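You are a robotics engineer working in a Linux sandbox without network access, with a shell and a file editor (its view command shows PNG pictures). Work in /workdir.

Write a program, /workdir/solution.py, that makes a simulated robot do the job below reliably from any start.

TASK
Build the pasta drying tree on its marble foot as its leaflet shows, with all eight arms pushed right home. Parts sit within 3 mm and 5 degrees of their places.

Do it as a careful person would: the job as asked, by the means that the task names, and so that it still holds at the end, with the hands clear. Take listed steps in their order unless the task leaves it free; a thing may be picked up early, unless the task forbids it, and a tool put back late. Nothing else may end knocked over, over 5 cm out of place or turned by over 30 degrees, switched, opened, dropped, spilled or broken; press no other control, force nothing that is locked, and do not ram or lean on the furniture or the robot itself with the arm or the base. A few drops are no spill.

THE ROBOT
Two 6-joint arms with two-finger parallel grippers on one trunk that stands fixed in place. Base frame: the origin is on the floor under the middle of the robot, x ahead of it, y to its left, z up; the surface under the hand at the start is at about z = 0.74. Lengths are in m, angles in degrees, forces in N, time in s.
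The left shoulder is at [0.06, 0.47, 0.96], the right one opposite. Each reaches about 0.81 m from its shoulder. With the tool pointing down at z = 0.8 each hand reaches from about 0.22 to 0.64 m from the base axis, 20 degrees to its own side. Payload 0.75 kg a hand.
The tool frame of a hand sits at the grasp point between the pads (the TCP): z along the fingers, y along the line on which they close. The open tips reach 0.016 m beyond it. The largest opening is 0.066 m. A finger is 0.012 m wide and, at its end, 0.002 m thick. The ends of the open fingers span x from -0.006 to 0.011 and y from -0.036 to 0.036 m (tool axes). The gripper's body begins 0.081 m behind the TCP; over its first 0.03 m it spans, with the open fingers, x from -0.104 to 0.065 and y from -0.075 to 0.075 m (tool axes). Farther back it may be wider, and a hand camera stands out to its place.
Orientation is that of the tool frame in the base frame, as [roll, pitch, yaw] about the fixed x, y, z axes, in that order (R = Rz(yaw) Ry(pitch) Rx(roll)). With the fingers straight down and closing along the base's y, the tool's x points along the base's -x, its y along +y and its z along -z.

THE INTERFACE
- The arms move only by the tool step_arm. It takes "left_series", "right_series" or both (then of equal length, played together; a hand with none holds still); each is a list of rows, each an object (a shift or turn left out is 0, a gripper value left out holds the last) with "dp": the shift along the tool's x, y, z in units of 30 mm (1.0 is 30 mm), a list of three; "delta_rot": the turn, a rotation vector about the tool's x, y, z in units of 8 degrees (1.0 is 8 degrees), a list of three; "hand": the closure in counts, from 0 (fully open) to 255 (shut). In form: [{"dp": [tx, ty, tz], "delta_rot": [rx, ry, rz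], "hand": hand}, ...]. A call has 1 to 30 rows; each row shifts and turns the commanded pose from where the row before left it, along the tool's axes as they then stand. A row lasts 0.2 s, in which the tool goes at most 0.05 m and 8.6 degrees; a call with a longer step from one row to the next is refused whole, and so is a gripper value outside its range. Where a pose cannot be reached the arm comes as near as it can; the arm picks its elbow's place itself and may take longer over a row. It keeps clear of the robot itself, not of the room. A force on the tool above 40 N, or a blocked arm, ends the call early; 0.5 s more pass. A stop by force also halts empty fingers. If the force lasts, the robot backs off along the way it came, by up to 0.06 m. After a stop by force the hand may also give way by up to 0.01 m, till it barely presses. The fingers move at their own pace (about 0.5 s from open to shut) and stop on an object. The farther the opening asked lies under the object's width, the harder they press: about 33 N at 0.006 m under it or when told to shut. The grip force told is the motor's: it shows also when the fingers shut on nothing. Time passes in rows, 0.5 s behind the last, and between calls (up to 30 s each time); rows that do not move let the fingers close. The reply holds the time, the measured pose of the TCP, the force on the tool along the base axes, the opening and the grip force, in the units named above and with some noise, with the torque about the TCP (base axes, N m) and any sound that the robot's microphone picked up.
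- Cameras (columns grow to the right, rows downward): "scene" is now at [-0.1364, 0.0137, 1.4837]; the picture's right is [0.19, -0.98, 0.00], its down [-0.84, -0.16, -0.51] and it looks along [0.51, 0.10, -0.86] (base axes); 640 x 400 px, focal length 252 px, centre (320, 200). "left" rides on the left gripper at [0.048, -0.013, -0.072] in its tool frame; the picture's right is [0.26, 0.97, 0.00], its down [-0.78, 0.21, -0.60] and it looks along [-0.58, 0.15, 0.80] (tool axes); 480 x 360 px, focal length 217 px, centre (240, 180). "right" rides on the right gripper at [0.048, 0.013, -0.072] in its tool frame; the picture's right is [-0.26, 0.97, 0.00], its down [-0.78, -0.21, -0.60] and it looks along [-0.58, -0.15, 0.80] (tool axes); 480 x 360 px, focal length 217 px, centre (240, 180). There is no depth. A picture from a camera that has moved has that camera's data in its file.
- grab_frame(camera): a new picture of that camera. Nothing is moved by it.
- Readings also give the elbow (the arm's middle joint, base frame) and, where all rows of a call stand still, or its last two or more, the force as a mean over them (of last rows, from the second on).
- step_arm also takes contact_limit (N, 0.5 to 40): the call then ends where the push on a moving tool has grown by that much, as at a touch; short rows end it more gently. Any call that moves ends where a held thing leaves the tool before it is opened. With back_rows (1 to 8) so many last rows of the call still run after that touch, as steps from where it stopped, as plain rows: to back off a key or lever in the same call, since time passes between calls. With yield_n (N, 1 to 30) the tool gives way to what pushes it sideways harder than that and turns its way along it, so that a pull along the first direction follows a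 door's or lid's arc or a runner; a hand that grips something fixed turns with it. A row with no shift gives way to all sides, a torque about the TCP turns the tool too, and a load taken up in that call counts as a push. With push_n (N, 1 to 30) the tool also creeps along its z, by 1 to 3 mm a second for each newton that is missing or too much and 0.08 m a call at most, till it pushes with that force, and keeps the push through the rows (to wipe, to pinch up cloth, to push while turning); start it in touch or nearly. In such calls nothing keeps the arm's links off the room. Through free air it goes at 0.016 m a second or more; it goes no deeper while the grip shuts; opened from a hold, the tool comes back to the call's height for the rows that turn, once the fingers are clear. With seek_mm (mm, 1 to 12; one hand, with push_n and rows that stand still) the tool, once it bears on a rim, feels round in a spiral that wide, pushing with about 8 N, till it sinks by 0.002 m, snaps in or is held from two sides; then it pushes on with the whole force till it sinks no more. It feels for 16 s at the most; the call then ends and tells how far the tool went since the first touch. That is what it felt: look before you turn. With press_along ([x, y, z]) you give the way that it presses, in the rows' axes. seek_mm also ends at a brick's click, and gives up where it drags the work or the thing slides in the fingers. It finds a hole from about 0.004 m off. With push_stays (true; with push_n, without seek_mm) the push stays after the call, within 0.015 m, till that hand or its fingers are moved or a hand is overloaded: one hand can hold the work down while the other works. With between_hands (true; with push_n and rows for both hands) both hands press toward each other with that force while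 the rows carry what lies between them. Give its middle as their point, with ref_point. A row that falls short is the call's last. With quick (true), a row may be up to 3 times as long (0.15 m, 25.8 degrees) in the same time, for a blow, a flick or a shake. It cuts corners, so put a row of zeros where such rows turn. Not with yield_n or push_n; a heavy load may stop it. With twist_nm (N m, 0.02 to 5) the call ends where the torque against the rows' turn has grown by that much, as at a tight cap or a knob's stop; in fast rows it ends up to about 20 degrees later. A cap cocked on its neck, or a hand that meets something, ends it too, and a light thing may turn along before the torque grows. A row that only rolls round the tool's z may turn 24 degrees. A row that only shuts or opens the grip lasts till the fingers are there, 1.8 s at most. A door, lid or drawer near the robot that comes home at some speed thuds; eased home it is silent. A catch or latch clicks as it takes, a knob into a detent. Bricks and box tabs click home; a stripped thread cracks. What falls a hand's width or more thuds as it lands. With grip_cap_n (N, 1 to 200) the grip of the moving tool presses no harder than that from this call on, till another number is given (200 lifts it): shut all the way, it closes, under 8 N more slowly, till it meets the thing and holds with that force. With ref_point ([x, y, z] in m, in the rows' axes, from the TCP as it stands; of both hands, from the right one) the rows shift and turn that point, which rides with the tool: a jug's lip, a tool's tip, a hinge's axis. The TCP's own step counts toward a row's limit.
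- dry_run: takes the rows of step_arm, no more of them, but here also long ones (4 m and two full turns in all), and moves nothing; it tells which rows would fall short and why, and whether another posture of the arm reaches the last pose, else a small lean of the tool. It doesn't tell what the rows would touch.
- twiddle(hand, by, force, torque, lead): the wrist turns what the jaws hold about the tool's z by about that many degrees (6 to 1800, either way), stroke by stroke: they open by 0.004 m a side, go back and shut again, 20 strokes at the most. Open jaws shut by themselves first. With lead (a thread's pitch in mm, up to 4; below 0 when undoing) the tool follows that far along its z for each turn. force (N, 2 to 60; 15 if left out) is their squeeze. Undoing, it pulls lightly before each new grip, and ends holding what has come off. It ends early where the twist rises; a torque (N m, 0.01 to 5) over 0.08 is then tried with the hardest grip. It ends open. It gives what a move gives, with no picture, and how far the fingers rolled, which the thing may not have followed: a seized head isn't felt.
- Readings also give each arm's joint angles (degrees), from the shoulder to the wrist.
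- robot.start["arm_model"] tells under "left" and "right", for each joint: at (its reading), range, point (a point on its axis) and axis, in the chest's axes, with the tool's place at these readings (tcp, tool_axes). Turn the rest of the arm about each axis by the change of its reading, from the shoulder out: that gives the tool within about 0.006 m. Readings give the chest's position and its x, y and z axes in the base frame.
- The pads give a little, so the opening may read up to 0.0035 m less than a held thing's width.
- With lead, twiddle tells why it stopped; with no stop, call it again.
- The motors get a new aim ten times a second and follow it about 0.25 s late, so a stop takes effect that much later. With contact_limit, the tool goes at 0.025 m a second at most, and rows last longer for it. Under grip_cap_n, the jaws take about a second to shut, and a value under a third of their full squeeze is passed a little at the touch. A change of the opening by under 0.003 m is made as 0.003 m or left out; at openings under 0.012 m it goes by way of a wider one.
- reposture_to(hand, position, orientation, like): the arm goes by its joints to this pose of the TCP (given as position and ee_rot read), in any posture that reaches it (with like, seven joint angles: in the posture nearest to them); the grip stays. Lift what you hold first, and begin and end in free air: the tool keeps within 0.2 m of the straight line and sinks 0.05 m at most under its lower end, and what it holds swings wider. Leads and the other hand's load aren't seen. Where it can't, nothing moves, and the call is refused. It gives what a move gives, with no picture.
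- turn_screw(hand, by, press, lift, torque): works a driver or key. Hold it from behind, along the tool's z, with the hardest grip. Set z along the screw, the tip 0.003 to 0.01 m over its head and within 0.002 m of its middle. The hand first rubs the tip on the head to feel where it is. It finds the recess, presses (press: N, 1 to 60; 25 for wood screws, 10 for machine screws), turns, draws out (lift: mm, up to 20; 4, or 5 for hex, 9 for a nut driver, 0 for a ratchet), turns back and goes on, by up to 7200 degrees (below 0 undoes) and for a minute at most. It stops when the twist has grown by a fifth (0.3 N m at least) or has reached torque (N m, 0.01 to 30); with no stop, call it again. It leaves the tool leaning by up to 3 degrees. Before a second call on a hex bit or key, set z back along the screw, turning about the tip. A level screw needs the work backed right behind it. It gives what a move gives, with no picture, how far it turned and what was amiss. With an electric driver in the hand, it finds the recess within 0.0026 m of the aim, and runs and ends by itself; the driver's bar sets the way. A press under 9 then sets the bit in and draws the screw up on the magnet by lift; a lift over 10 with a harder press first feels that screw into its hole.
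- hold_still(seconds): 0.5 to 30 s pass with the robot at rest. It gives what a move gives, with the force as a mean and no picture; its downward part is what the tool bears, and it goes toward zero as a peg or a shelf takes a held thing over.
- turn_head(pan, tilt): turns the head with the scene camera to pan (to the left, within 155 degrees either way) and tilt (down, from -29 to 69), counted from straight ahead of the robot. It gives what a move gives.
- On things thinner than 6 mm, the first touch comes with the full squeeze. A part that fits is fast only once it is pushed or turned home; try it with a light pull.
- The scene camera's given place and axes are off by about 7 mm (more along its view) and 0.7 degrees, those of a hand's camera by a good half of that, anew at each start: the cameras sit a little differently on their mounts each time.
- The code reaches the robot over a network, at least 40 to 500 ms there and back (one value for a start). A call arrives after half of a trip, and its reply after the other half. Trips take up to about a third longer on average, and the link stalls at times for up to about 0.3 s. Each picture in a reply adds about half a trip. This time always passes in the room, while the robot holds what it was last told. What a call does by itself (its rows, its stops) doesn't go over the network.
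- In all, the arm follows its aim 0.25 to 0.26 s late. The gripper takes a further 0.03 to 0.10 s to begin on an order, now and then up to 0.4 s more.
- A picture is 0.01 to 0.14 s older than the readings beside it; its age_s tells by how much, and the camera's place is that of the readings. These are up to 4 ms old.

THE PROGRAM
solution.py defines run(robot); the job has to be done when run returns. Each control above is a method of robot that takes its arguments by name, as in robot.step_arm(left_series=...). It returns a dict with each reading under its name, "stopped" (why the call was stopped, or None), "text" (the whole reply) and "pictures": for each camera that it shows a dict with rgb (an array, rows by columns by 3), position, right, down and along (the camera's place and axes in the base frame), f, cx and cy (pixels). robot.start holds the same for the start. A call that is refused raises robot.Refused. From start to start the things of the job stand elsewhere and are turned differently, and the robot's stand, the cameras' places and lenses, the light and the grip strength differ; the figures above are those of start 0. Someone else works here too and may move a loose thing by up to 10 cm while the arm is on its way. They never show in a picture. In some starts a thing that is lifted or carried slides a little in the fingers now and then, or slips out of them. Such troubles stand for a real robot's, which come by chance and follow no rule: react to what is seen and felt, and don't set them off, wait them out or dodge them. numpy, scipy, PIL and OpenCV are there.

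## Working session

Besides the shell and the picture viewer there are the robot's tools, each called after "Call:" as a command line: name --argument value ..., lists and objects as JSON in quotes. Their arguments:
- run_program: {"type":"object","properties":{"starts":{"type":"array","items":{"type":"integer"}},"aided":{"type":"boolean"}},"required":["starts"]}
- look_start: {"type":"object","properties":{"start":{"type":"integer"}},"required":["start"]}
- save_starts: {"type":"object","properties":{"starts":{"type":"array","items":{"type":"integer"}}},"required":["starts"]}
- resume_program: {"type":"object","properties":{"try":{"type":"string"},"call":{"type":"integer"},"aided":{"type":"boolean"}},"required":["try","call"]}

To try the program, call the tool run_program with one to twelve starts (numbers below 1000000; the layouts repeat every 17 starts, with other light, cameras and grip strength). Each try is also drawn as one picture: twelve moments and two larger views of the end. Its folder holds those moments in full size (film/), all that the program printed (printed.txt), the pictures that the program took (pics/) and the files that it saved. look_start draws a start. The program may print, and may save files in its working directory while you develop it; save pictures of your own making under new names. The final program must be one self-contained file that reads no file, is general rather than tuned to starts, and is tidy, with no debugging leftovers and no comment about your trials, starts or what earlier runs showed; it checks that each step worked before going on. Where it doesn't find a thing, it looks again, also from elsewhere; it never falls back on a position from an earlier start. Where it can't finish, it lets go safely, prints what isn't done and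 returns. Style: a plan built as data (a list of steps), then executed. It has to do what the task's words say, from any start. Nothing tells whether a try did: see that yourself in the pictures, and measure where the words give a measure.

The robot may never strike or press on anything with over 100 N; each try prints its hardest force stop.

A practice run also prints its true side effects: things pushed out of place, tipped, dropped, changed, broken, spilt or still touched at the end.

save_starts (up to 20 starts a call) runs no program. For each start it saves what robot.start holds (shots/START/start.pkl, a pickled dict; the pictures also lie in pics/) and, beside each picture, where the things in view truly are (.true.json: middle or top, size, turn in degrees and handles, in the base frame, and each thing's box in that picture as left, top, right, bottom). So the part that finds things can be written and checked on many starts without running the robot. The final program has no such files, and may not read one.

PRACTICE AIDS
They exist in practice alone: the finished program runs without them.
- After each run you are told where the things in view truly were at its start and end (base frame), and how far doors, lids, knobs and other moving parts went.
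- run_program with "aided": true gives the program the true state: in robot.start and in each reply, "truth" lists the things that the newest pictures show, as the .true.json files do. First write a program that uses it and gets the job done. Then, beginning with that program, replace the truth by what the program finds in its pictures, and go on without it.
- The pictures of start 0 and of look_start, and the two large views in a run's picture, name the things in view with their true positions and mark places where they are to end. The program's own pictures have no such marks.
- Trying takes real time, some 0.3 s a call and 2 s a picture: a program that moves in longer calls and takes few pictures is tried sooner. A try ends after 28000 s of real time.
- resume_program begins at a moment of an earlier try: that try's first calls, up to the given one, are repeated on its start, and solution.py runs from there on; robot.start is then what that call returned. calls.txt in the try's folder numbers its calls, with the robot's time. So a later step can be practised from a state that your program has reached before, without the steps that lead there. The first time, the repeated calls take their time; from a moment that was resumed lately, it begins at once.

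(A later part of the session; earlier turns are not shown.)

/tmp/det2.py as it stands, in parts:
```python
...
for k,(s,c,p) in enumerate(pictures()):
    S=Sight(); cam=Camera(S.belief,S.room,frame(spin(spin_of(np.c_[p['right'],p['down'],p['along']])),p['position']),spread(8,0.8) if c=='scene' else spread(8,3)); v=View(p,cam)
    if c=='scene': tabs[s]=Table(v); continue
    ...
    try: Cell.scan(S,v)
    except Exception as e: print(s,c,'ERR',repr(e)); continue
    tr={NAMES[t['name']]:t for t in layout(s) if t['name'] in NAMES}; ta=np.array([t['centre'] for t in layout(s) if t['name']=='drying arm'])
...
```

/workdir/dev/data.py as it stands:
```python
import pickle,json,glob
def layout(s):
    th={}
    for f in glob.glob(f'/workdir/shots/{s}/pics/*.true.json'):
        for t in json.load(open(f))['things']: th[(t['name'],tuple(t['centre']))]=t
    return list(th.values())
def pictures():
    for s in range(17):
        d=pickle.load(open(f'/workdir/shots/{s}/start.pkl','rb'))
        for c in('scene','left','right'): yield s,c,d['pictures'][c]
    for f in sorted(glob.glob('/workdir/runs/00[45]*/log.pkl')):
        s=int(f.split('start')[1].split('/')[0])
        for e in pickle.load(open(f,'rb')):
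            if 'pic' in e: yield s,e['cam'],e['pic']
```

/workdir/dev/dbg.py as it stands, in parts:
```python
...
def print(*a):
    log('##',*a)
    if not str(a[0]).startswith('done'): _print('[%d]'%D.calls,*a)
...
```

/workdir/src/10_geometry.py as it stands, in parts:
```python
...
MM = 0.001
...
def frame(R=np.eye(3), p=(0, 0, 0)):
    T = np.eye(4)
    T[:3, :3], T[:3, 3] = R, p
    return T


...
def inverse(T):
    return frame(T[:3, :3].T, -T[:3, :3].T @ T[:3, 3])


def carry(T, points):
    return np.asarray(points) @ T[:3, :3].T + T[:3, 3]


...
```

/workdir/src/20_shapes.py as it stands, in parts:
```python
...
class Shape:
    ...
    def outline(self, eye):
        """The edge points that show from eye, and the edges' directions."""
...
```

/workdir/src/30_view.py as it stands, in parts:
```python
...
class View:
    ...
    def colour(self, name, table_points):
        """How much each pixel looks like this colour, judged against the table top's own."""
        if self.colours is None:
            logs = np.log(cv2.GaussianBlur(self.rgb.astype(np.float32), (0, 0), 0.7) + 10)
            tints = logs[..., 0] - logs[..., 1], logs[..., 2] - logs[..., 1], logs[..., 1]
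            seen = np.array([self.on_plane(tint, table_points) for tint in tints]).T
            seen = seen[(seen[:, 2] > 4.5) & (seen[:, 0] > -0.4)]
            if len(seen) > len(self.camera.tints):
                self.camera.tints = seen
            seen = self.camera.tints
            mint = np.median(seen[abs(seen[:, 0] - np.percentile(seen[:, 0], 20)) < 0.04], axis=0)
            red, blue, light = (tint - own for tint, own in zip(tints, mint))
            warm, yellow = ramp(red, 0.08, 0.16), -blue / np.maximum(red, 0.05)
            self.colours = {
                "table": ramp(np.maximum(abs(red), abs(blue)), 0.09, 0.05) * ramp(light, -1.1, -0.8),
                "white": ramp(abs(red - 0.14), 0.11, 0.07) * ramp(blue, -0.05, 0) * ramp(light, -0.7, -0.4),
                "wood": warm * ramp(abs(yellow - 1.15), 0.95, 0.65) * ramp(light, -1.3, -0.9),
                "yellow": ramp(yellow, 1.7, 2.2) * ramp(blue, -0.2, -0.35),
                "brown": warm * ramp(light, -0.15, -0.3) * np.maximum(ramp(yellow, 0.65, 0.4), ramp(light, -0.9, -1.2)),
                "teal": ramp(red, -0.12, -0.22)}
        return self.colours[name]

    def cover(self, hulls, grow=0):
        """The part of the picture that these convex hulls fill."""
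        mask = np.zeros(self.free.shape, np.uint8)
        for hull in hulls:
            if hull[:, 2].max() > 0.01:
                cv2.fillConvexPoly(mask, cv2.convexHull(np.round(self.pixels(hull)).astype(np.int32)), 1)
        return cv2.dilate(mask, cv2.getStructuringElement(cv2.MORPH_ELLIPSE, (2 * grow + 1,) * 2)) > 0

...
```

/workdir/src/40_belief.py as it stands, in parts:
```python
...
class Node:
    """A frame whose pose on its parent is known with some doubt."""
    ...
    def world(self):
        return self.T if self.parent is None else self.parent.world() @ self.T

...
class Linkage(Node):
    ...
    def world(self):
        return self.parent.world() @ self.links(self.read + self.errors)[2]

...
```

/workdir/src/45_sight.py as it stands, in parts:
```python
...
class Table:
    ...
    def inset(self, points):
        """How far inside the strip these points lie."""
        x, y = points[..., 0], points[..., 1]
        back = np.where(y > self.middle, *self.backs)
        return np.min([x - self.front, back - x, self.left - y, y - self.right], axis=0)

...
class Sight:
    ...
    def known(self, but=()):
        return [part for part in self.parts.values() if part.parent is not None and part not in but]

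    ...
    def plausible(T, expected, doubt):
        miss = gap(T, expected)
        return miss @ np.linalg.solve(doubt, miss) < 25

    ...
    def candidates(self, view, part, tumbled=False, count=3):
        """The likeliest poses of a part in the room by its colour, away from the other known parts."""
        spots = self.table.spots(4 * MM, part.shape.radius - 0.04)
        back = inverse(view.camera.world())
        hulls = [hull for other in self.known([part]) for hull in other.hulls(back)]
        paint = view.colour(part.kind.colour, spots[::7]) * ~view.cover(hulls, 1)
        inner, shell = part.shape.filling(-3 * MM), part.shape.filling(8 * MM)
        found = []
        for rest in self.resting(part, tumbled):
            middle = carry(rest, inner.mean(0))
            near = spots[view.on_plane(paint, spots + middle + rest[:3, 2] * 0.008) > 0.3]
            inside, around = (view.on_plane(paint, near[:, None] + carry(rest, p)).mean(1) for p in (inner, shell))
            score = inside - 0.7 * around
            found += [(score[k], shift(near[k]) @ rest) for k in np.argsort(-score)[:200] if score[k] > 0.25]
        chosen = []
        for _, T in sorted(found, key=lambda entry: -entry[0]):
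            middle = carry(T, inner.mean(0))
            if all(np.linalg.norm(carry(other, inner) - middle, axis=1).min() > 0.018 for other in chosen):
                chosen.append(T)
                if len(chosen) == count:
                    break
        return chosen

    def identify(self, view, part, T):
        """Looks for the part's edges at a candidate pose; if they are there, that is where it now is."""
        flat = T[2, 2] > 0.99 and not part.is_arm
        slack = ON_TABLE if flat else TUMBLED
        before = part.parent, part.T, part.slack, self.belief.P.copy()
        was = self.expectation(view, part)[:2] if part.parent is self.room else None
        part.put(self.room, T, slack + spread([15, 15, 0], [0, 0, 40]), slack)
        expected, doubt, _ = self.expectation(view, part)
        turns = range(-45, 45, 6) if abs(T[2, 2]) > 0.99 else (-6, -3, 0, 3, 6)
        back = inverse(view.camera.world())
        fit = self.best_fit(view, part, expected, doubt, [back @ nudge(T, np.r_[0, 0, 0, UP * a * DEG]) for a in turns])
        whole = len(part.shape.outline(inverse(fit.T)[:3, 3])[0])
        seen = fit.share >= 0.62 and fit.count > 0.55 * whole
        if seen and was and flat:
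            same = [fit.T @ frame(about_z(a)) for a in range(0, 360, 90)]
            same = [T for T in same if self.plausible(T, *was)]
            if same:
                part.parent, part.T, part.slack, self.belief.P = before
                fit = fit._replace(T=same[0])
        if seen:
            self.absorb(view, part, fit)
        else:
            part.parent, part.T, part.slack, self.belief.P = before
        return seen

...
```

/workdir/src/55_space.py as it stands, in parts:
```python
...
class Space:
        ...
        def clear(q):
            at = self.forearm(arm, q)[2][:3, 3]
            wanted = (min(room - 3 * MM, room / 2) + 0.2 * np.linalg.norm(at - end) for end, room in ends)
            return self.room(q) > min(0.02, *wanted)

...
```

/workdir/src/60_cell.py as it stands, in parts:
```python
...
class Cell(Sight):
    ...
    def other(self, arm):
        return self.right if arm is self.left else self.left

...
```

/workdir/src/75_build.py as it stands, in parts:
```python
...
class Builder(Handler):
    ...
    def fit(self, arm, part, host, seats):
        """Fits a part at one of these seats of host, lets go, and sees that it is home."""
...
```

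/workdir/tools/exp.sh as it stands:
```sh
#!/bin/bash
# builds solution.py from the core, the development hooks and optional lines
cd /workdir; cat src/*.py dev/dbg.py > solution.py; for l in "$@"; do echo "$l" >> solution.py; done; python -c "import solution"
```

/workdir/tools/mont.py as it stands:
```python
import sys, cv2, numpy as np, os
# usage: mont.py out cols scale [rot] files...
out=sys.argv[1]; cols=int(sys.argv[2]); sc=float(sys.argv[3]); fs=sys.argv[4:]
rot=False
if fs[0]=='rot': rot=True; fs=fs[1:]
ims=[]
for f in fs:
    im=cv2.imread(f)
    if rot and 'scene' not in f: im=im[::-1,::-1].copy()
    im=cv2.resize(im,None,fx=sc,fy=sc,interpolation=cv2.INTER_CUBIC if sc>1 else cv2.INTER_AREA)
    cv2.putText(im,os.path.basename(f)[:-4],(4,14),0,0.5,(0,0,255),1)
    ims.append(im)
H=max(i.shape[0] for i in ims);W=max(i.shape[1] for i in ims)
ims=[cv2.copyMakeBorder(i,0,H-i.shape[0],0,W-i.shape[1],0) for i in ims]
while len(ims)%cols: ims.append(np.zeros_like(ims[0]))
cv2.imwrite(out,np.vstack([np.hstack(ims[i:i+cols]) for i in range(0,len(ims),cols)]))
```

View /tmp/o.png

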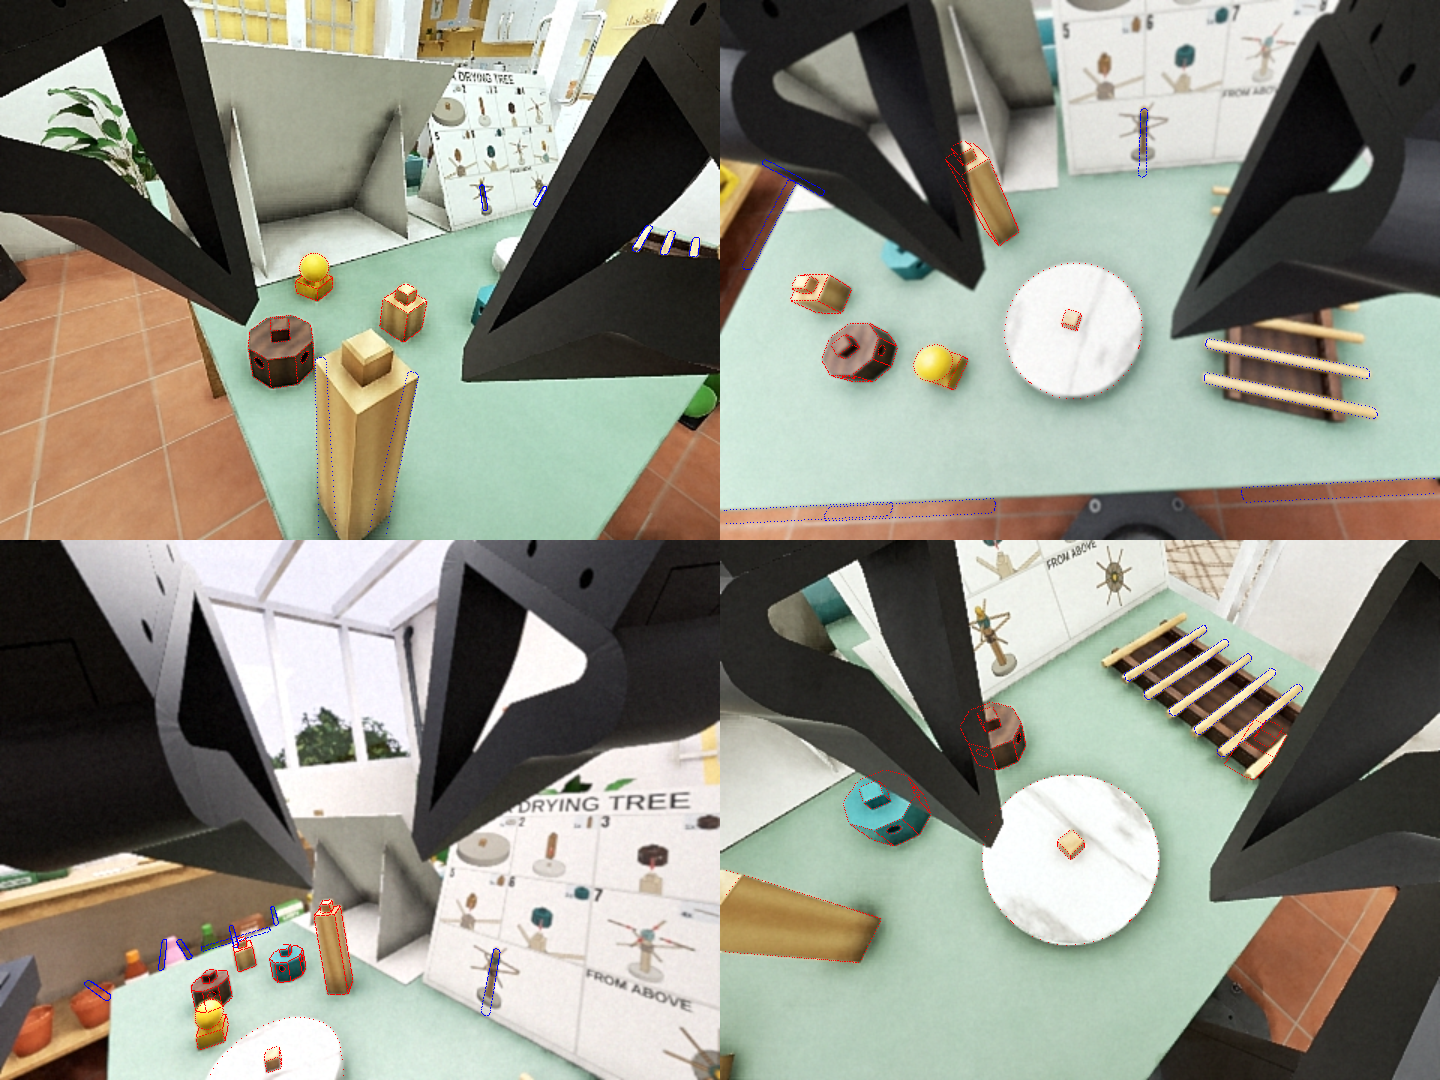

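```bash
cd /workdir; python - <<'E'
def sub(f,a,b,n=1):
    s=open(f).read(); assert a in s,(f,a); open(f,'w').write(s.replace(a,b,n))
f='src/45_sight.py'
sub(f,'''        whole = len(part.shape.outline(inverse(fit.T)[:3, 3])[0])
        seen = fit.share >= 0.62 and fit.count > 0.55 * whole
''','''        seen = self.convincing(view, part, fit) and self.plausible(fit.T, expected, doubt)
''')
sub(f,'''    def identify(self''','''    def convincing(self, view, part, fit):
        """Whether a fit shows the whole part from near, on the table, and standing out by its colour."""
        whole = len(part.shape.outline(inverse(fit.T)[:3, 3])[0])
        if (fit.share < 0.65 or fit.count < (0.9 if part.is_arm else 0.65) * whole
                or np.linalg.norm(fit.T[:3, 3]) > 0.42 or self.table.inset((view.camera.world() @ fit.T)[:3, 3]) < -0.03):
            return False
        hulls = [carry(fit.T, hull) for hull in part.shape.hulls]
        paint, body = self.paint(view, part), view.cover(hulls)
        inside = ~(cv2.dilate((~body).astype(np.uint8), np.ones((3, 3))) > 0) & view.free
        around = view.cover(hulls, 5) & ~view.cover(hulls, 2) & view.free
        STAT.append((part.name,fit.share,fit.count/whole,np.linalg.norm(fit.T[:3, 3]),paint[inside].mean(),paint[around].mean(),view.camera.world()@fit.T))
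        return inside.any() and around.any() and paint[inside].mean() > 0.5 and paint[around].mean() < 0.22

    def paint(self, view, part):
        """How much each pixel has the part's colour, leaving out the other known parts."""
        back = inverse(view.camera.world())
        hulls = [hull for other in self.known([part]) for hull in other.hulls(back)]
        return view.colour(part.kind.colour, self.table.spots(0.01, 0.01)) * ~view.cover(hulls, 1)

    def identify(self''')
sub(f,'''        spots = self.table.spots(4 * MM, part.shape.radius - 0.04)
        back = inverse(view.camera.world())
        hulls = [hull for other in self.known([part]) for hull in other.hulls(back)]
        paint = view.colour(part.kind.colour, spots[::7]) * ~view.cover(hulls, 1)
''','''        spots, paint = self.table.spots(4 * MM, part.shape.radius - 0.04), self.paint(view, part)
        if view.camera.parent is not self.room:
            spots = spots[np.linalg.norm(spots - view.camera.at, axis=1) < 0.44]
''')
s=open('/tmp/det2.py').read()
s=s.replace("tabs={}","tabs={}; STAT=[]; ALL=[]").replace("S.room,frame(","S.room if c=='scene' else Node(S.belief,S.room),frame(")
s=s[:s.index("    out=[]")]+'''    for n,*x,T in STAT:
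        e=np.linalg.norm(ta-T[:3,3],axis=1).min() if n[:3]=='arm' else np.linalg.norm(T[:2,3]-tr[n]['centre'][:2]) if n in tr else 0
        ALL.append((n[:3],e<0.05,k,*x))
    STAT.clear()
for n in sorted({a[0] for a in ALL}):
    good=np.array([a[3:] for a in ALL if a[0]==n and a[1]]); np.set_printoptions(precision=2)
    print(n,len(good),'min',good.min(0),'p10',np.percentile(good,10,axis=0),'p90',np.percentile(good,90,axis=0),'max',good.max(0))
    for a in ALL:
        if a[0]==n and not a[1] and a[6]>0.3 and a[7]<0.35: print('   false',a[2],np.array(a[3:]))
'''
s=s.replace("except Exception as e: print(s,c,'ERR',repr(e)); continue","except Exception as e: STAT.clear(); continue")
open('/tmp/det2.py','w').write(s)
E
python /tmp/det2.py 1 2>&1 | tail -40
```

```text
numpy/_core/_methods.py:136: RuntimeWarning: invalid value encountered in divide
  ret = um.true_divide(
arm 182 min [0.66 0.91 0.15 0.37 0.  ] p10 [0.75 1.   0.32 0.92 0.  ] p90 [1.   1.   0.42 1.   0.05] max [1.   1.02 0.42 1.   0.34]
   false 10 [0.92 1.   0.41 0.7  0.06]
   false 59 [0.87 0.91 0.23 0.7  0.25]
   false 59 [0.69 0.91 0.22 0.55 0.23]
   false 59 [0.67 1.   0.27 0.41 0.12]
   false 64 [0.82 1.   0.35 0.72 0.  ]
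   false 64 [0.81 1.   0.34 0.63 0.  ]
   false 64 [0.72 1.   0.34 0.53 0.03]
   false 64 [0.9  1.   0.33 0.56 0.  ]
   false 64 [0.86 1.   0.32 0.45 0.  ]
   false 64 [0.92 1.   0.34 0.55 0.  ]
   false 104 [0.93 0.94 0.37 0.48 0.17]
   false 104 [0.91 1.   0.34 0.44 0.13]
   false 127 [0.74 1.   0.3  0.5  0.2 ]
   false 135 [0.88 1.   0.35 0.4  0.14]
   false 157 [0.92 1.   0.41 0.57 0.04]
   false 188 [0.66 1.   0.36 0.61 0.3 ]
   false 193 [0.71 1.   0.42 0.79 0.08]
   false 194 [0.76 1.   0.32 0.68 0.25]
   false 195 [0.91 1.   0.3  0.69 0.24]
   false 198 [0.85 1.   0.34 0.7  0.27]
   false 201 [0.66 0.96 0.34 0.59 0.18]
col 38 min [0.66 0.68 0.27 0.71 0.  ] p10 [0.74 0.86 0.3  0.93 0.  ] p90 [0.98 1.   0.41 0.99 0.11] max [0.99 1.   0.42 1.   0.29]
dar 39 min [0.65 0.67 0.19 0.62 0.  ] p10 [0.71 0.83 0.2  0.87 0.  ] p90 [0.91 1.   0.41 0.98 0.32] max [0.95 1.   0.42 0.99 0.35]
fin 33 min [0.66 0.88 0.18 0.86 0.  ] p10 [0.69 0.99 0.22 0.9  0.  ] p90 [0.93 1.   0.41 0.99 0.  ] max [0.94 1.   0.42 1.   0.  ]
   false 26 [0.68 1.03 0.39 0.67 0.31]
foo 94 min [0.66 0.75 0.18 0.62 0.  ] p10 [0.81 1.   0.32 0.88 0.  ] p90 [0.96 1.   0.4  0.98 0.  ] max [1.   1.01 0.42 0.98 0.  ]
spa 35 min [0.74 0.73 0.17 0.82 0.  ] p10 [0.8  1.   0.24 0.88 0.  ] p90 [0.96 1.   0.39 0.98 0.  ] max [0.99 1.   0.4  0.99 0.01]
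   false 2 [0.71 1.   0.39 0.39 0.34]
   false 5 [0.8  0.88 0.41 0.41 0.31]
   false 8 [0.74 1.   0.37 0.35 0.31]
   false 23 [0.73 0.85 0.36 0.34 0.27]
   false 23 [0.8  1.44 0.39 0.37 0.32]
   false 41 [0.79 0.84 0.39 0.39 0.32]
   false 50 [0.84 1.43 0.35 0.37 0.31]
   false 71 [0.68 1.   0.34 0.75 0.22]
   false 161 [0.68 0.72 0.32 0.41 0.31]
tea 42 min [0.67 0.66 0.18 0.8  0.  ] p10 [0.73 0.81 0.3  0.97 0.  ] p90 [0.91 1.   0.4  1.   0.  ] max [0.94 1.02 0.42 1.   0.01]
```

```bash
cd /workdir; python - <<'E'
import re
def sub(f,a,b,n=1):
    s=open(f).read(); assert a in s,(f,a); open(f,'w').write(s.replace(a,b,n))
f='src/45_sight.py'
s=open(f).read()
s=re.sub(r"        STAT.append.*\n","",s)
s=s.replace("return inside.any() and around.any() and paint[inside].mean() > 0.5 and paint[around].mean() < 0.22",
'''contrast = paint[inside].mean() - paint[around].mean() if inside.any() and around.any() else 0
        return contrast > (0.7 if part.kind.colour == "wood" else 0.5)''')
open(f,'w').write(s)
sub('src/30_view.py','''            seen = self.camera.tints
''','''            seen = self.camera.tints
            if len(seen) < 20:
                return np.zeros(self.free.shape)
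''')
E
tools/exp.sh "MAXFAIL=4"
```

```text
(no output)
```

Call:
run_program --starts '[2]' --aided true

```text
start 2: the program ran to its end; ended at 461 s after 226 calls; force stops 1, the hardest at 40 N; side effects: none; picture: runs/017_start2/film.png
truly, at the start (base frame, m): marble foot middle [0.437, 0.084, 0.76], turned -116.0 degrees; tall column middle [0.584, 0.178, 0.812], turned -52.0 degrees; dark hub middle [0.422, 0.321, 0.765], turned 42.0 degrees; short spacer middle [0.498, 0.39, 0.767], turned -93.0 degrees; teal hub middle [0.546, 0.29, 0.765], turned 43.0 degrees; ball finial middle [0.4, 0.226, 0.766], turned 70.0 degrees; drying arm middle [0.352, -0.114, 0.761], turned 0.0 degrees; drying arm middle [0.386, -0.123, 0.761], turned 0.0 degrees; drying arm middle [0.419, -0.133, 0.761], turned 0.0 degrees; drying arm middle [0.453, -0.142, 0.761], turned 0.0 degrees; drying arm middle [0.487, -0.152, 0.761], turned 0.0 degrees; drying arm middle [0.521, -0.161, 0.761], turned 0.0 degrees; drying arm middle [0.554, -0.171, 0.761], turned 0.0 degrees; drying arm middle [0.588, -0.18, 0.761], turned 0.0 degrees; arm rest middle [0.47, -0.147, 0.75], turned -106.0 degrees
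truly, at the end (base frame, m): marble foot middle [0.436, 0.086, 0.76], turned -177.0 degrees; tall column middle [0.436, 0.086, 0.838], turned 3.0 degrees; dark hub middle [0.435, 0.086, 0.921], turned -177.0 degrees; short spacer middle [0.498, 0.39, 0.767], turned -93.0 degrees; teal hub middle [0.572, 0.433, 0.765], turned 51.0 degrees; ball finial middle [0.397, 0.439, 0.766], turned -89.0 degrees; drying arm middle [0.381, 0.026, 0.919], turned 48.0 degrees; drying arm middle [0.386, -0.124, 0.761], turned 160.0 degrees; drying arm middle [0.42, -0.133, 0.761], turned 160.0 degrees; drying arm middle [0.453, -0.143, 0.761], turned 162.0 degrees; drying arm middle [0.487, -0.152, 0.761], turned 163.0 degrees; drying arm middle [0.521, -0.161, 0.761], turned 164.0 degrees; drying arm middle [0.555, -0.171, 0.761], turned 170.0 degrees; drying arm middle [0.588, -0.18, 0.761], turned 166.0 degrees
[77] trouble (put the column on the foot): the foot was not seen where it should be
[136] trouble (put the column on the foot): the column does not go into its fit
[208] trouble (push arm 1 of 4 home in the dark hub): the arm 7 does not go into its fit
[218] trouble (push arm 1 of 4 home in the dark hub): the right arm was stopped
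[226] not done: push arm 1 of 4 home in the dark hub
[226] calls 226 pics 63 cpu 25
```

```bash
cd /workdir; cut -c1-170 runs/017_start2/log.txt | sed -n 1,150p
```

```text
[2 1s]  pic 1 left
[2 1s]   calibrate left True [ 55.2 -17.  -76. ]
[5 5s]  pic 2 right
[5 5s]   calibrate right True [ 48.7  13.4 -76.4]
[8 9s]  pic 3 scene
[9 9s]  pic 4 scene
[11 14s]  pic 5 left
[11 14s]      ident foot OK 0.91/121 [440.8  89.1 740. ]
[11 14s]      ident column NO 0.92/118 [582.6 192.1 740. ]
[11 14s]      ident dark hub NO 0.13/241 [294.5  -5.8 740. ]
[11 14s]      ident dark hub NO 0.13/241 [294.5  -5.8 740.1]
[11 14s]      ident dark hub NO 0.13/241 [294.5  -5.9 740. ]
[11 14s]      ident spacer NO 0.66/122 [582.5 192.  740.1]
[11 14s]      ident spacer NO 0.57/75 [612.1 205.1 739.7]
[11 14s]      ident spacer NO 0.40/191 [ 577.7 -116.1  740.3]
[11 14s]      ident teal hub OK 0.78/264 [535.2 300.7 740. ]
[11 14s]      ident finial NO 0.43/70 [398.9 225.8 740. ]
[11 14s]      ident arm 1 NO 0.47/96 [613.  213.7 760.8]
[11 14s]      ident arm 1 NO 0.46/85 [377.4 -60.  764.6]
[11 14s]      ident arm 1 NO 0.36/109 [ 594.9 -107.2  764.8]
[11 14s]      ident arm 1 NO 0.47/62 [ 557.9 -139.1  763. ]
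[11 14s]      ident arm 1 NO 0.70/76 [546.5 -82.3 756.7]
[11 14s]      ident arm 1 NO 0.32/108 [581.  209.9 763.4]
[13 20s]  pic 6 scene
[15 25s]  pic 7 left
[15 25s]      track foot OK 0.91/92 [ 4.8 -7.4  3.1 -1.   0.4  1.1]
[15 25s]      track teal hub OK 0.80/281 [ 1.4 -1.1 -0.2  0.  -0.2 -0.8]
[15 25s]      ident column OK 0.85/337 [582.6 185.7 740. ]
[15 25s]      ident arm 1 NO 0.35/116 [498.4 -68.7 757.6]
[17 30s]  pic 8 scene
[19 35s]  pic 9 left
[19 35s]      track column OK 1.00/39 [-1.8 -0.9 -0.2 -0.2  0.3 -0. ]
[19 35s]      track teal hub OK 0.77/282 [-0.7  0.3 -0.5  0.   0.   0.1]
[19 35s]      ident dark hub OK 0.87/116 [418.  327.8 740. ]
[19 35s]      ident spacer OK 0.84/213 [493.  397.3 740. ]
[19 35s]      ident finial NO 0.64/112 [395.8 232.3 739.7]
[19 35s]      ident arm 1 NO 0.44/116 [473.1 570.5 762.7]
[19 35s]      ident arm 1 NO 0.21/115 [596.4 575.4 762.8]
[19 35s]      ident arm 1 NO 0.56/114 [422.7 527.6 760.2]
[19 35s]      ident arm 1 NO 0.56/107 [498.4 528.2 759.9]
[19 35s]      ident arm 1 NO 0.44/71 [370.5 571.1 761.6]
[21 40s]  pic 10 scene
[23 44s]  pic 11 left
[23 44s]      track foot OK 0.86/42 [-0.   0.2  0.1  0.   0.   0. ]
[23 44s]      track column OK 0.94/326 [ 0.2  0.2  0.1 -0.  -0.  -0.5]
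[23 44s]      track dark hub OK 0.82/237 [ 0.3 -0.4 -0.1  0.  -0.   0.1]
[23 44s]      track spacer OK 0.88/205 [-0.1  0.  -0.   0.  -0.  -0.6]
[23 44s]      track teal hub OK 0.74/146 [ 0.2  0.1  0.  -0.  -0.   0. ]
[23 44s]      ident finial OK 0.69/75 [396.3 232.2 740. ]
[23 44s]      ident arm 1 NO 0.53/102 [597.2 518.  763.3]
[23 44s]      ident arm 1 NO 0.82/62 [485.3 521.2 760.2]
[23 44s]      ident arm 1 NO 0.91/34 [399.9 519.9 761.4]
[25 49s]  pic 12 scene
[27 58s]  pic 13 right
[27 58s]      track foot OK 0.65/26 0.67/27 [ 16.5 -10.5   9.1   0.8  -1.7  -0.3]
[27 58s]      ident arm 1 OK 0.89/111 [ 537.7 -165.1  758.8]
[27 58s]      ident arm 2 OK 0.93/116 [ 572.6 -177.4  754.5]
[27 58s]      ident arm 3 OK 0.97/116 [ 505.5 -153.8  760.9]
[27 58s]      ident arm 4 NO 0.95/86 [ 471.8 -145.4  762.3]
[27 58s]      ident arm 4 NO 0.65/89 [689.1 -23.4 758. ]
[27 58s]      ident arm 4 NO 0.53/116 [ 601.7 -372.3  763. ]
[27 58s]      ident arm 4 NO 0.42/89 [464.3 -93.4 760.3]
[29 63s]  pic 14 scene
[31 72s]  pic 15 right
[31 72s]      track foot OK 0.76/21 [-0.7  0.   4.1  0.6  0.5 -0.6]
[31 72s]      track arm 1 OK 0.93/116 [0.1 0.5 1.  0.  0.1 0.1]
[31 72s]      track arm 2 OK 0.94/106 [-0.3  0.4  0.1 -1.1 -0.4 -0.4]
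[31 72s]      track arm 3 OK 0.96/106 [-0.1 -0.1  0.2  0.1 -0.1  0.1]
[31 72s]      ident arm 4 NO 0.53/103 [490.1 -95.5 763.2]
[31 72s]      ident arm 4 NO 0.90/50 [689.8 -20.1 761.3]
[31 72s]      ident arm 4 NO 0.55/116 [ 597.8 -367.8  767. ]
[33 75s]  pic 16 right
[33 75s]      track column OK 0.85/255 [  1.1 -10.5  -4.3   0.2   2.1  -2.4]
[33 75s]      track arm 1 OK 0.93/116 [ 2.6  1.7 -2.1  0.5 -0.6  0.4]
[33 75s]      track arm 2 OK 0.93/116 [-0.4  0.3  0.2 -0.5  0.6 -0.4]
[33 75s]      track arm 3 OK 0.93/116 [-0.2 -0.6  0.7 -0.3 -0.4  0.1]
[33 75s]      ident arm 4 NO 0.91/91 [ 413.  -126.9  765.7]
[33 75s]      ident arm 4 NO 0.92/83 [ 436.1 -167.4  762. ]
[33 75s]      ident arm 4 NO 0.75/89 [390.1 -84.  765.9]
[33 75s]      ident arm 4 NO 0.86/87 [ 477.5 -151.   760.7]
[33 75s]      ident arm 4 NO 0.67/85 [352.4 -83.9 763. ]
[33 75s]      ident arm 4 NO 0.66/116 [707.5  -0.  759.4]
[33 75s]      ident arm 4 NO 0.54/90 [ 652.8 -372.9  761.6]
[35 81s]  pic 17 right
[35 81s]      track foot OK 0.79/52 [ 3.5  4.6 -2.4 -0.  -0.2 -0.3]
[35 81s]      track arm 1 OK 0.85/116 [-1.5 -2.9  5.7 -0.4  1.4 -0.3]
[35 81s]      track arm 2 OK 0.76/116 [-1.7 -1.1  4.  -1.5  0.2 -0.5]
[35 81s]      track arm 3 OK 0.85/116 [-0.5 -0.8  0.7  0.7  0.9 -0.1]
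[35 81s]      ident arm 4 OK 0.98/116 [ 414.7 -127.2  762.6]
[35 81s]      ident arm 5 OK 0.96/116 [ 448.6 -137.   761.4]
[35 81s]      ident arm 6 OK 0.89/105 [ 482.6 -147.2  761.9]
[35 81s]      ident arm 7 NO 0.65/116 [713.1  -8.6 762.3]
[35 81s]      ident arm 7 NO 0.51/75 [392.9 -73.1 758.5]
[35 81s]      ident arm 7 NO 0.59/90 [ 430.3 -330.4  764. ]
[37 86s]  pic 18 scene
[39 94s]  pic 19 right
[39 94s]      track foot OK 0.96/83 [ 2.   1.1 -0.1 -0.2 -0.2 -0.1]
[39 94s]      track column OK 0.94/160 [-0.2  0.7 -1.2 -0.4 -0.1  0.2]
[39 94s]      track teal hub OK 0.79/299 [-0.1  0.3 -1.8 -0.3 -0.1  0.1]
[39 94s]      track arm 1 OK 0.58/50 0.79/47 [ 1.3 -1.7 -2.   0.3 -0.4 -0.2]
[39 94s]      track arm 2 OK 0.63/30 1.00/27 [-0.7 -2.5  0.2 -0.9  1.  -1.4]
[39 94s]      track arm 3 OK 0.83/70 [-0.6 -0.7  0.2  0.8  1.1 -0.2]
[39 94s]      track arm 4 OK 0.91/116 [-0.2 -0.6  0.9  0.2 -0.7 -0. ]
[39 94s]      track arm 5 OK 0.93/116 [-0.2 -0.2  2.3  0.1  2.1 -0.1]
[39 94s]      track arm 6 OK 0.87/91 [-0.2  0.3  1.5  0.4  0.4  0.1]
[39 94s]      ident arm 7 OK 0.94/114 [ 346.9 -108.1  762.6]
[39 94s]      ident arm 8 OK 0.97/116 [ 380.7 -117.8  762.7]
[41 100s]  pic 20 scene
[41 100s]      track foot OK 0.81/130 [10.6  0.3  2.9  0.3 -0.4 -0.1]
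[41 100s]   workplace [431.5  88.9 740. ] foot [431.5  88.9 740. ] table [275. 650. 670.]
[41 100s] ## done: find the parts
[44 109s]  pic 21 left
[44 109s]      track finial OK 0.63/117 0.65/117 [ 0.5  3.3  2.2  0.6 -0.   0.1]
[45 111s]    settle left 1 [-0.5 -0.9 -0.1  0.   0.   0. ]
[46 111s]  pic 22 left
[46 111s]      track finial OK 0.63/118 0.78/119 [ 0.9  2.4 -0.3  0.1  0.1 -0. ]
[47 114s]    settle left 1 [ 0.5 -0.9 -0.3 -0.  -0.2 -0.2]
[49 117s]   GRASPED left finial w 33.2 tilt 25 [ 0.7  0.  -0.2  0.   0.1  0. ] q [ -45.   39.   96.   23.   60. -136.]
[50 120s]   SET DOWN finial [390. 440. 740.]
[54 134s]  pic 23 left
[54 134s]      track finial OK 0.82/78 [ 0.4  0.4 -0.7 -1.3 -0.1 -0.4]
[55 137s]    settle left 1 [ 0.1  1.1  0.3 -0.   0.1  0.1]
[56 139s]    push left [ 1.4 -0.3  1.7 -0.1 -0.5  0. ] F [1.4 3.8 9.9] other moved [0. 0. 0.]
[60 144s]  pic 24 left
[60 144s]      track finial OK 0.59/116 0.59/116 [-0.5  2.5 -0.3  0.7  0.3  0.7]
[60 144s] ## done: make room for the tree
[63 153s]  pic 25 left
[64 153s]  pic 26 left
[64 153s]      track foot OK 0.98/91 [ 0.8 -0.9  0.2 -0.2 -0.  -0.1]
[64 153s]      untwist foot 2.1 yaw -25.1
[66 158s]  pic 27 left
[67 158s]  pic 28 left
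[67 158s]      track foot OK 0.94/107 [ 0.2 -2.1  0.5 -0.4  0.  -0.1]
[67 158s]      untwist foot 0.7 yaw -25.3
[67 158s] ## done: bring the foot within reach
[69 162s]  pic 29 left
[69 162s]      track column OK 0.79/256 [ 0.1  0.5 -0.3  0.4  0.1 -0.4]
[70 165s]    settle left 1 [-0.4  0.2  1.  -0.1 -0.1 -0.1]
[71 165s]  pic 30 left
[71 165s]      track column OK 0.76/255 [ 0.1 -0.1 -0.2  0.2  0.2 -0.3]
[72 167s]    settle left 1 [-0.2 -0.4  0.8  0.2  0.   0. ]
[74 171s]   GRASPED left column w 33.5 tilt 35 [ 2.2 -0.   0.8  0.   0.1  0. ] q [-23.  41.  83. -37.  28.  51.]
[77 178s]  pic 31 left
[77 178s]      track column OK 0.56/117 0.64/123 [ 0.1  0.3 -0.  -1.4  0.6  0.3]
[77 178s]      track foot NO 0.37/62 0.44/52 [432.3  88.6 740. ]
[77 178s]      track arm 1 OK 0.88/116 [ 0.  -0.5 -2.   3.   0.9  1.5]
[77 178s]      track arm 2 OK 0.74/116 [ 2.4 -0.5 -2.6  1.1 -2.3  1.9]
[77 178s]      track arm 3 OK 0.75/102 [-0.7 -0.4  0.1  1.   0.9 -0.3]
[77 178s]      track arm 5 OK 0.86/49 [ 0.1 -0.5  1.8  0.  -0.5  0.1]
[77 178s]      track arm 6 OK 0.76/84 [-0.3 -0.   1.1  0.3  0.3 -0. ]
```

```bash
cd /workdir; cut -c1-190 runs/017_start2/log.txt | sed -n '151,$p' | grep -v "ident.*NO" | grep -v "track arm [1-68]" | head -150; cd runs/017_start2; python ../../tools/mont.py /tmp/o.png 3 0.55 fit016.jpg fit021.jpg fit022.jpg fit023.jpg fit031.jpg fit024.jpg
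```

```text
[77 178s] ## trouble (put the column on the foot): the foot was not seen where it should be
[77 178s]   SET DOWN column [530. 480. 740.]
[79 183s]  pic 32 left
[79 183s]      track column NO 0.50/127 0.52/129 [530.  480.8 773.4]
[79 183s]      track column OK 0.56/167 0.52/129 [ -0.3  -0.9 -16.6  -0.9   0.5  -0.3]
[83 190s]    settle left 4 [ 2.3 -0.9  3.8 -0.2 -0.4  0.3]
[84 192s]    push left [ 3.7  0.3 10.8  0.1 -1.1  0.2] F [-0.3  5.  22.1] other moved [0. 0. 0.]
[88 197s]  pic 33 left
[88 197s]      track column OK 0.81/257 [-2.1  1.1 -0.2 -0.1  0.1 -0.6]
[90 204s]  pic 34 left
[90 204s]      track teal hub NO 0.00/251 0.06/297 [541.7 294.7 740. ]
[90 204s]      track arm 7 OK 0.84/101 [-0.5 -1.9  4.7  3.9 -1.3 -0. ]
[90 204s]      ident foot OK 0.93/123 [433.3  88.  740. ]
[92 208s]  pic 35 left
[93 208s]  pic 36 left
[93 208s]      track foot OK 0.99/89 [-0.   0.6 -0.1 -0.1 -0.   0.2]
[93 208s]      untwist foot 1.2 yaw -26.3
[95 212s]  pic 37 left
[96 212s]  pic 38 left
[96 212s]      track foot OK 0.92/104 [-0.5 -0.9  0.5 -0.2 -0.   0.2]
[96 212s]      untwist foot 0.3 yaw -26.1
[96 212s] ## done: bring the foot within reach
[99 221s]  pic 39 left
[99 221s]      track column OK 0.71/256 [ 1.2  2.8  0.8  1.  -0.  -0.1]
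[100 224s]    settle left 1 [-0.1 -0.6 -3.6  0.3  0.6 -0.5]
[101 224s]  pic 40 left
[101 224s]      track column OK 0.63/212 0.66/223 [-0.1  0.2 -0.3 -0.3  0.  -0.1]
[103 228s]    settle left 2 [ 0.3  0.   0.1  0.1 -0.1 -0.1]
[105 231s]   GRASPED left column w 33.5 tilt 35 [-0.1 -0.  -0.6  0.   0.2 -0. ] q [ -13.   42.   83.   35.   69. -124.]
[109 245s]  pic 41 left
[109 245s]      track column OK 0.73/125 [-0.1 -0.4  0.3  1.5 -0.7 -0.6]
[109 245s]      track foot OK 0.87/71 [-1.1 -0.4  0.3 -0.2  0.1  0.1]
[112 251s]    settle left 3 [-0.2 -0.3 -1.5  0.3  0.1  0. ]
[113 251s]  pic 42 left
[113 251s]      track column OK 0.74/125 [ 0.  -0.   0.1  0.1 -0.   0. ]
[113 251s]      track foot OK 0.85/46 [-0.1 -0.6  0.4 -0.   0.  -0. ]
[113 251s]    settle left 0 [-0.   0.2  0.2  0.4  0.   0.1]
[114 253s]    push left [ 1.2 -1.5  8.6 -0.3  0.   0.7] F [ 2.7  0.8 13.3] other moved [0. 0. 0.]
[118 259s]    settle left 2 [ 1.6  0.6  0.1 -0.  -0.1  0.2]
[119 259s]  pic 43 left
[119 259s]      track column OK 0.67/121 0.73/140 [-0.2  0.1  0.2  0.1  0.3  0.2]
[119 259s]      track foot OK 0.91/46 [-0.2  0.3  0.1  0.1  0.1 -0.1]
[122 265s]    settle left 3 [ 0.3 -0.1 -0.8  0.1 -0.1  0.2]
[123 267s]    push left [-0.6 -1.3  0.1  0.  -0.1 -0.1] F [ 3.3 -2.1  4.6] other moved [0. 0. 0.]
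[124 268s]    push left [-0.8 -2.4  7.  -0.3  0.1 -0. ] F [ 0.3  2.8 11.8] other moved [0. 0. 0.]
[125 270s]    push left [-0.8 -2.7  9.4 -0.5  0.2 -0. ] F [-4.7  5.5 14.2] other moved [0. 0. 0.]
[126 271s]    push left [-0.7 -3.1 12.4 -0.7  0.2  0.2] F [-5.2  8.3 17.5] other moved [0. 0. 0.]
[126 271s]   PRESSED False column [-0.7  3.1  3.4  0.7  0.1  0.2]
[129 276s]    settle left 1 [-0.5  0.5 -0.4 -0.  -0.  -0.1]
[130 276s]  pic 44 left
[130 276s]      track column OK 0.70/122 0.92/130 [ 0.2  2.4 -4.1  1.7 -0.2 -0.8]
[130 276s]      track foot OK 1.00/38 [-0.6  0.3 -0.4  0.1  0.1  0. ]
[132 280s]    settle left 2 [ 0.1  0.1 -0.9  0.1 -0.1  0. ]
[133 280s]  pic 45 left
[133 280s]      track column OK 0.94/127 [-0.   0.1  0.1 -0.   0.  -0.1]
[133 280s]      track foot OK 1.00/45 [ 0.3 -0.5  0.3 -0.1 -0.1 -0. ]
[133 280s]    settle left 0 [-0.2  0.5  0.9  0.2  0.1 -0.1]
[134 283s]    push left [ 0.6 -1.2  9.7 -0.7  0.5  0.6] F [-4.1  4.9 12.6] other moved [0. 0. 0.]
[136 286s] ## trouble (put the column on the foot): the column does not go into its fit
[138 287s]  pic 46 left
[138 287s]      track column OK 0.91/131 [-0.2  0.2  0.1  0.1  0.2  0.1]
[138 287s]      track foot OK 0.95/55 [ 0.3  0.5 -0.1  0.1 -0.1  0.1]
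[139 290s]    settle left 1 [-0.4 -0.6 -1.2  0.1  0.2  0.1]
[140 290s]  pic 47 left
[140 290s]      track column OK 0.93/125 [-0.1  0.1  0.   0.1  0.1 -0.1]
[140 290s]      track foot OK 0.96/45 [-0.3 -0.1  0.3 -0.   0.   0. ]
[140 290s]    settle left 0 [-0.2 -0.4  0.5  0.2  0.3  0. ]
[141 292s]    push left [-1.1 -1.3 -0.2 -0.1  0.1 -0.4] F [ 3.  -0.9  4.6] other moved [0. 0. 0.]
[142 294s]    push left [-0.7 -1.5  3.  -0.1 -0.1 -0. ] F [1.7 1.2 9.5] other moved [0. 0. 0.]
[142 294s]   PRESSED True column [-0.   1.7 -0.5  0.1  0.1 -0. ]
[146 299s]  pic 48 left
[146 299s]      track foot OK 1.00/32 [ 0.2  0.2 -0.1  0.1 -0.1  0. ]
[146 299s]      track column OK 0.80/240 [-0.9 -1.7 -0.  -0.5  0.2 -0.5]
[146 299s]   PROUD column 0.0 [ 0.1  1.8  0.   0.5  0.1 -0.5] foot [437, 84, 760] y-116 t0 | column [437, 84, 838] y65 t0
[146 299s] ## done: put the column on the foot
[149 312s]  pic 49 left
[149 312s]      track dark hub OK 0.83/271 [ 0.2  1.4 -0.4  0.4 -0.1 -0.4]
[149 312s]      untwist dark hub 0.3 yaw 41.9
[150 315s]    settle left 1 [ 0.6  0.4  0.9  0.  -0.1 -0.4]
[151 315s]  pic 50 left
[151 315s]      track dark hub OK 0.83/269 [-0.1  0.5  0.1 -0.   0.  -0.1]
[151 315s]      untwist dark hub 0.1 yaw 41.9
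[152 317s]    settle left 1 [ 0.5 -0.4  0.6  0.1  0.2 -0.3]
[154 320s]   GRASPED left dark hub w 55.6 tilt 35 [ 0.8  0.   0.8 -0.   0.   0. ] q [ -39.   30.  119.   56.   42. -134.]
[158 334s]  pic 51 left
[158 334s]      track dark hub OK 0.80/216 [ 0.6  0.5  0.6  0.5 -0.1  0.4]
[158 334s]      track column OK 0.73/133 [-0.2  0.1 -0.1  0.1  0.2  0.9]
[159 337s]    settle left 1 [ 0.3 -1.1 -1.  -0.   0.1 -0.1]
[160 337s]  pic 52 left
[160 337s]      track dark hub OK 0.80/216 [ 0.   0.1  0.   0.1 -0.   0. ]
[160 337s]      track column OK 0.97/88 [ 0.2  0.1 -0.1  0.2 -0.1  0.2]
[161 339s]    settle left 1 [ 0.7 -0.6 -0.6 -0.   0.2  0. ]
[162 341s]    push left [-0.6 -1.1 -1.5  0.  -0.   0. ] F [3.  0.1 5.3] other moved [0. 0. 0.]
[163 343s]    push left [-0.8 -2.7  4.1 -0.5  0.1  0. ] F [ 7.  -2.6 11.3] other moved [0. 0. 0.]
[163 343s]   PRESSED True dark hub [ 2.8  0.4  0.5  0.1 -0.5  0. ]
[167 348s]  pic 53 left
[167 348s]      track column OK 0.98/59 [-0.  -0.3 -0.2 -0.  -0.  -0. ]
[167 348s]      track dark hub OK 0.77/270 [-0.1 -1.  -0.6  0.  -0.3 -0.4]
[167 348s]   PROUD dark hub -0.4 [ 0.9  0.4 -0.4  0.2  0.1 -0.4] foot [437, 84, 760] y-116 t0 | column [437, 84, 838] y65 t0 | dark hub [437, 84, 921] y-116 t0
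[167 348s] ## done: put the dark hub on the column
[170 357s]  pic 54 left
[170 357s]      track dark hub OK 0.82/269 [ 3.3  0.9  2.2  0.2 -0.5  0.2]
[170 357s]      track column OK 1.00/66 [-0.  -0.4 -0.1 -0.1  0.   0. ]
[170 357s]      truth foot [437, 84, 760] y-116 t0 | column [437, 84, 838] y65 t0 | dark hub [437, 84, 921] y-116 t0
[171 359s]    settle left 1 [ 0.8 -0.1  0.  -0.  -0.2  0.1]
[173 363s]   GRASPED left dark hub w 55.6 tilt 40 [ 1.3 -0.   0.3  0.   0.1  0. ] q [-51.  18. 101.  34.  29. -57.]
[174 368s]   TURNED -67 -66.1 F [-3.4  1.7 -2.9] [431.4  88.8 740. ]
[175 370s]   TURNED 2 1.9 F [ 2.8 -1.5 -0.4] [431.4  88.8 740. ]
[178 377s]  pic 55 right
[178 377s]      track arm 7 OK 0.90/100 [-0.8  3.8  1.6 -0.3  2.8  0.2]
[179 380s]    settle right 1 [ 1.9 -0.4 -0.5  0.2  0.1 -0.5]
[180 380s]  pic 56 right
[180 380s]      track arm 7 OK 0.88/116 [ 0.2 -0.  -0.5 -0.   0.2 -0.1]
[182 383s]    settle right 2 [ 0.8  0.1 -0.4 -0.  -0.1 -0.2]
[184 387s]   GRASPED right arm 7 w 8.8 tilt 34 [ 1.   0.1 -0.1 -0.   0.1 -0. ] q [  40.   28.  121.   85.   20. -109.]
[188 397s]  pic 57 right
[188 397s]      track arm 7 OK 0.93/55 [ 2.3  2.1 -2.   2.  -2.1  0.3]
[188 397s]      track dark hub OK 0.61/44 0.72/43 [ 0.2  0.8  0.5 -0.7  0.5  1.7]
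[188 397s]      track column OK 0.88/100 [ 2.1  1.   0.9  0.2 -0.5 -1.6]
[190 401s]    settle right 2 [ 0.4 -0.5 -0.4 -0.1 -0.2  0. ]
[191 401s]  pic 58 right
[191 401s]      track arm 7 OK 0.95/55 [ 0.3  0.3 -0.   0.2 -0.2  0.1]
[191 401s]      track dark hub OK 0.74/39 [-0.   0.8  0.1  0.2  0.2  1.1]
[191 401s]      track column OK 0.86/80 [-0.   0.2 -0.1 -0.  -0.   0. ]
[192 403s]    settle right 1 [ 0.4  0.2 -0.5 -0.1 -0.   0. ]
[193 405s]    push right [-2.4 -1.8 -2.8 -0.4  0.4 -0. ] F [-13.9 -21.7  -0.7] other moved [3.6 3.6 0.5]
[196 409s]    settle right 1 [ 1.2  0.9  0.2 -0.1 -0.4  0. ]
[197 409s]  pic 59 right
[197 409s]      track arm 7 OK 0.98/58 [ 0.1 -0.  -0.1  0.1 -0.2 -0.1]
[197 409s]      track dark hub OK 0.81/37 [-0.5  0.3 -0.  -0.  -0.2  0.2]
[197 409s]      track column OK 0.78/113 [ 0.9  0.7  0.1  0.2 -0.2  0.4]
[197 409s]    settle right 0 [ 0.5 -0.9  0.4 -0.1 -0.1 -0.3]
[198 412s]    push right [-2.8 -3.6 -5.5 -0.7  0.7 -0.5] F [-15.7 -24.3  -2. ] other moved [4.  4.1 0.3]
[201 416s]    settle right 1 [-0.3 -0.7 -1.3 -0.1 -0.1  0.1]
[202 416s]  pic 60 right
[202 416s]      track arm 7 OK 0.39/57 0.95/58 [ 0.2 -0.   1.7  4.2 -3.7 -0.1]
[202 416s]      track dark hub OK 0.72/36 [ 0.2 -0.3 -0.1 -0.2  0.1 -0. ]
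[202 416s]      track column OK 0.71/78 [ 0.   0.1 -0.1 -0.   0.   0.1]
[203 419s]    settle right 1 [-0.6  0.3 -1.   0.  -0.  -0.1]
[204 419s]  pic 61 right
[204 419s]      track arm 7 OK 0.98/58 [ 0.  -0.1 -0.3 -0.2  0.2 -0. ]
[204 419s]      track dark hub OK 0.81/48 [ 0.5  0.6  0.4 -0.6  0.6 -0.1]
[204 419s]      track column OK 0.95/66 [-0.1  0.3 -0.2 -0.   0.   0.2]
[205 421s]    settle right 1 [ 0.2  0.3 -0.7 -0.   0.1 -0. ]
[206 423s]    push right [-4.7 -4.2 -7.2 -0.9  1.  -0.3] F [-19.3 -27.3  -1.7] other moved [5.9 5.9 0.4]
[208 426s] ## trouble (push arm 1 of 4 home in the dark hub): the arm 7 does not go into its fit
[210 428s]  pic 62 right
[210 428s]      track arm 7 OK 0.43/60 0.96/52 [-1.6 -2.   0.5  2.9 -2.6 -0.3]
[210 428s]      track dark hub OK 0.77/26 [ 0.2 -0.   0.2 -0.  -0.1 -0. ]
[210 428s]      track column OK 0.91/45 [ 0.1 -0.   0.  -0.  -0.  -0.1]
```

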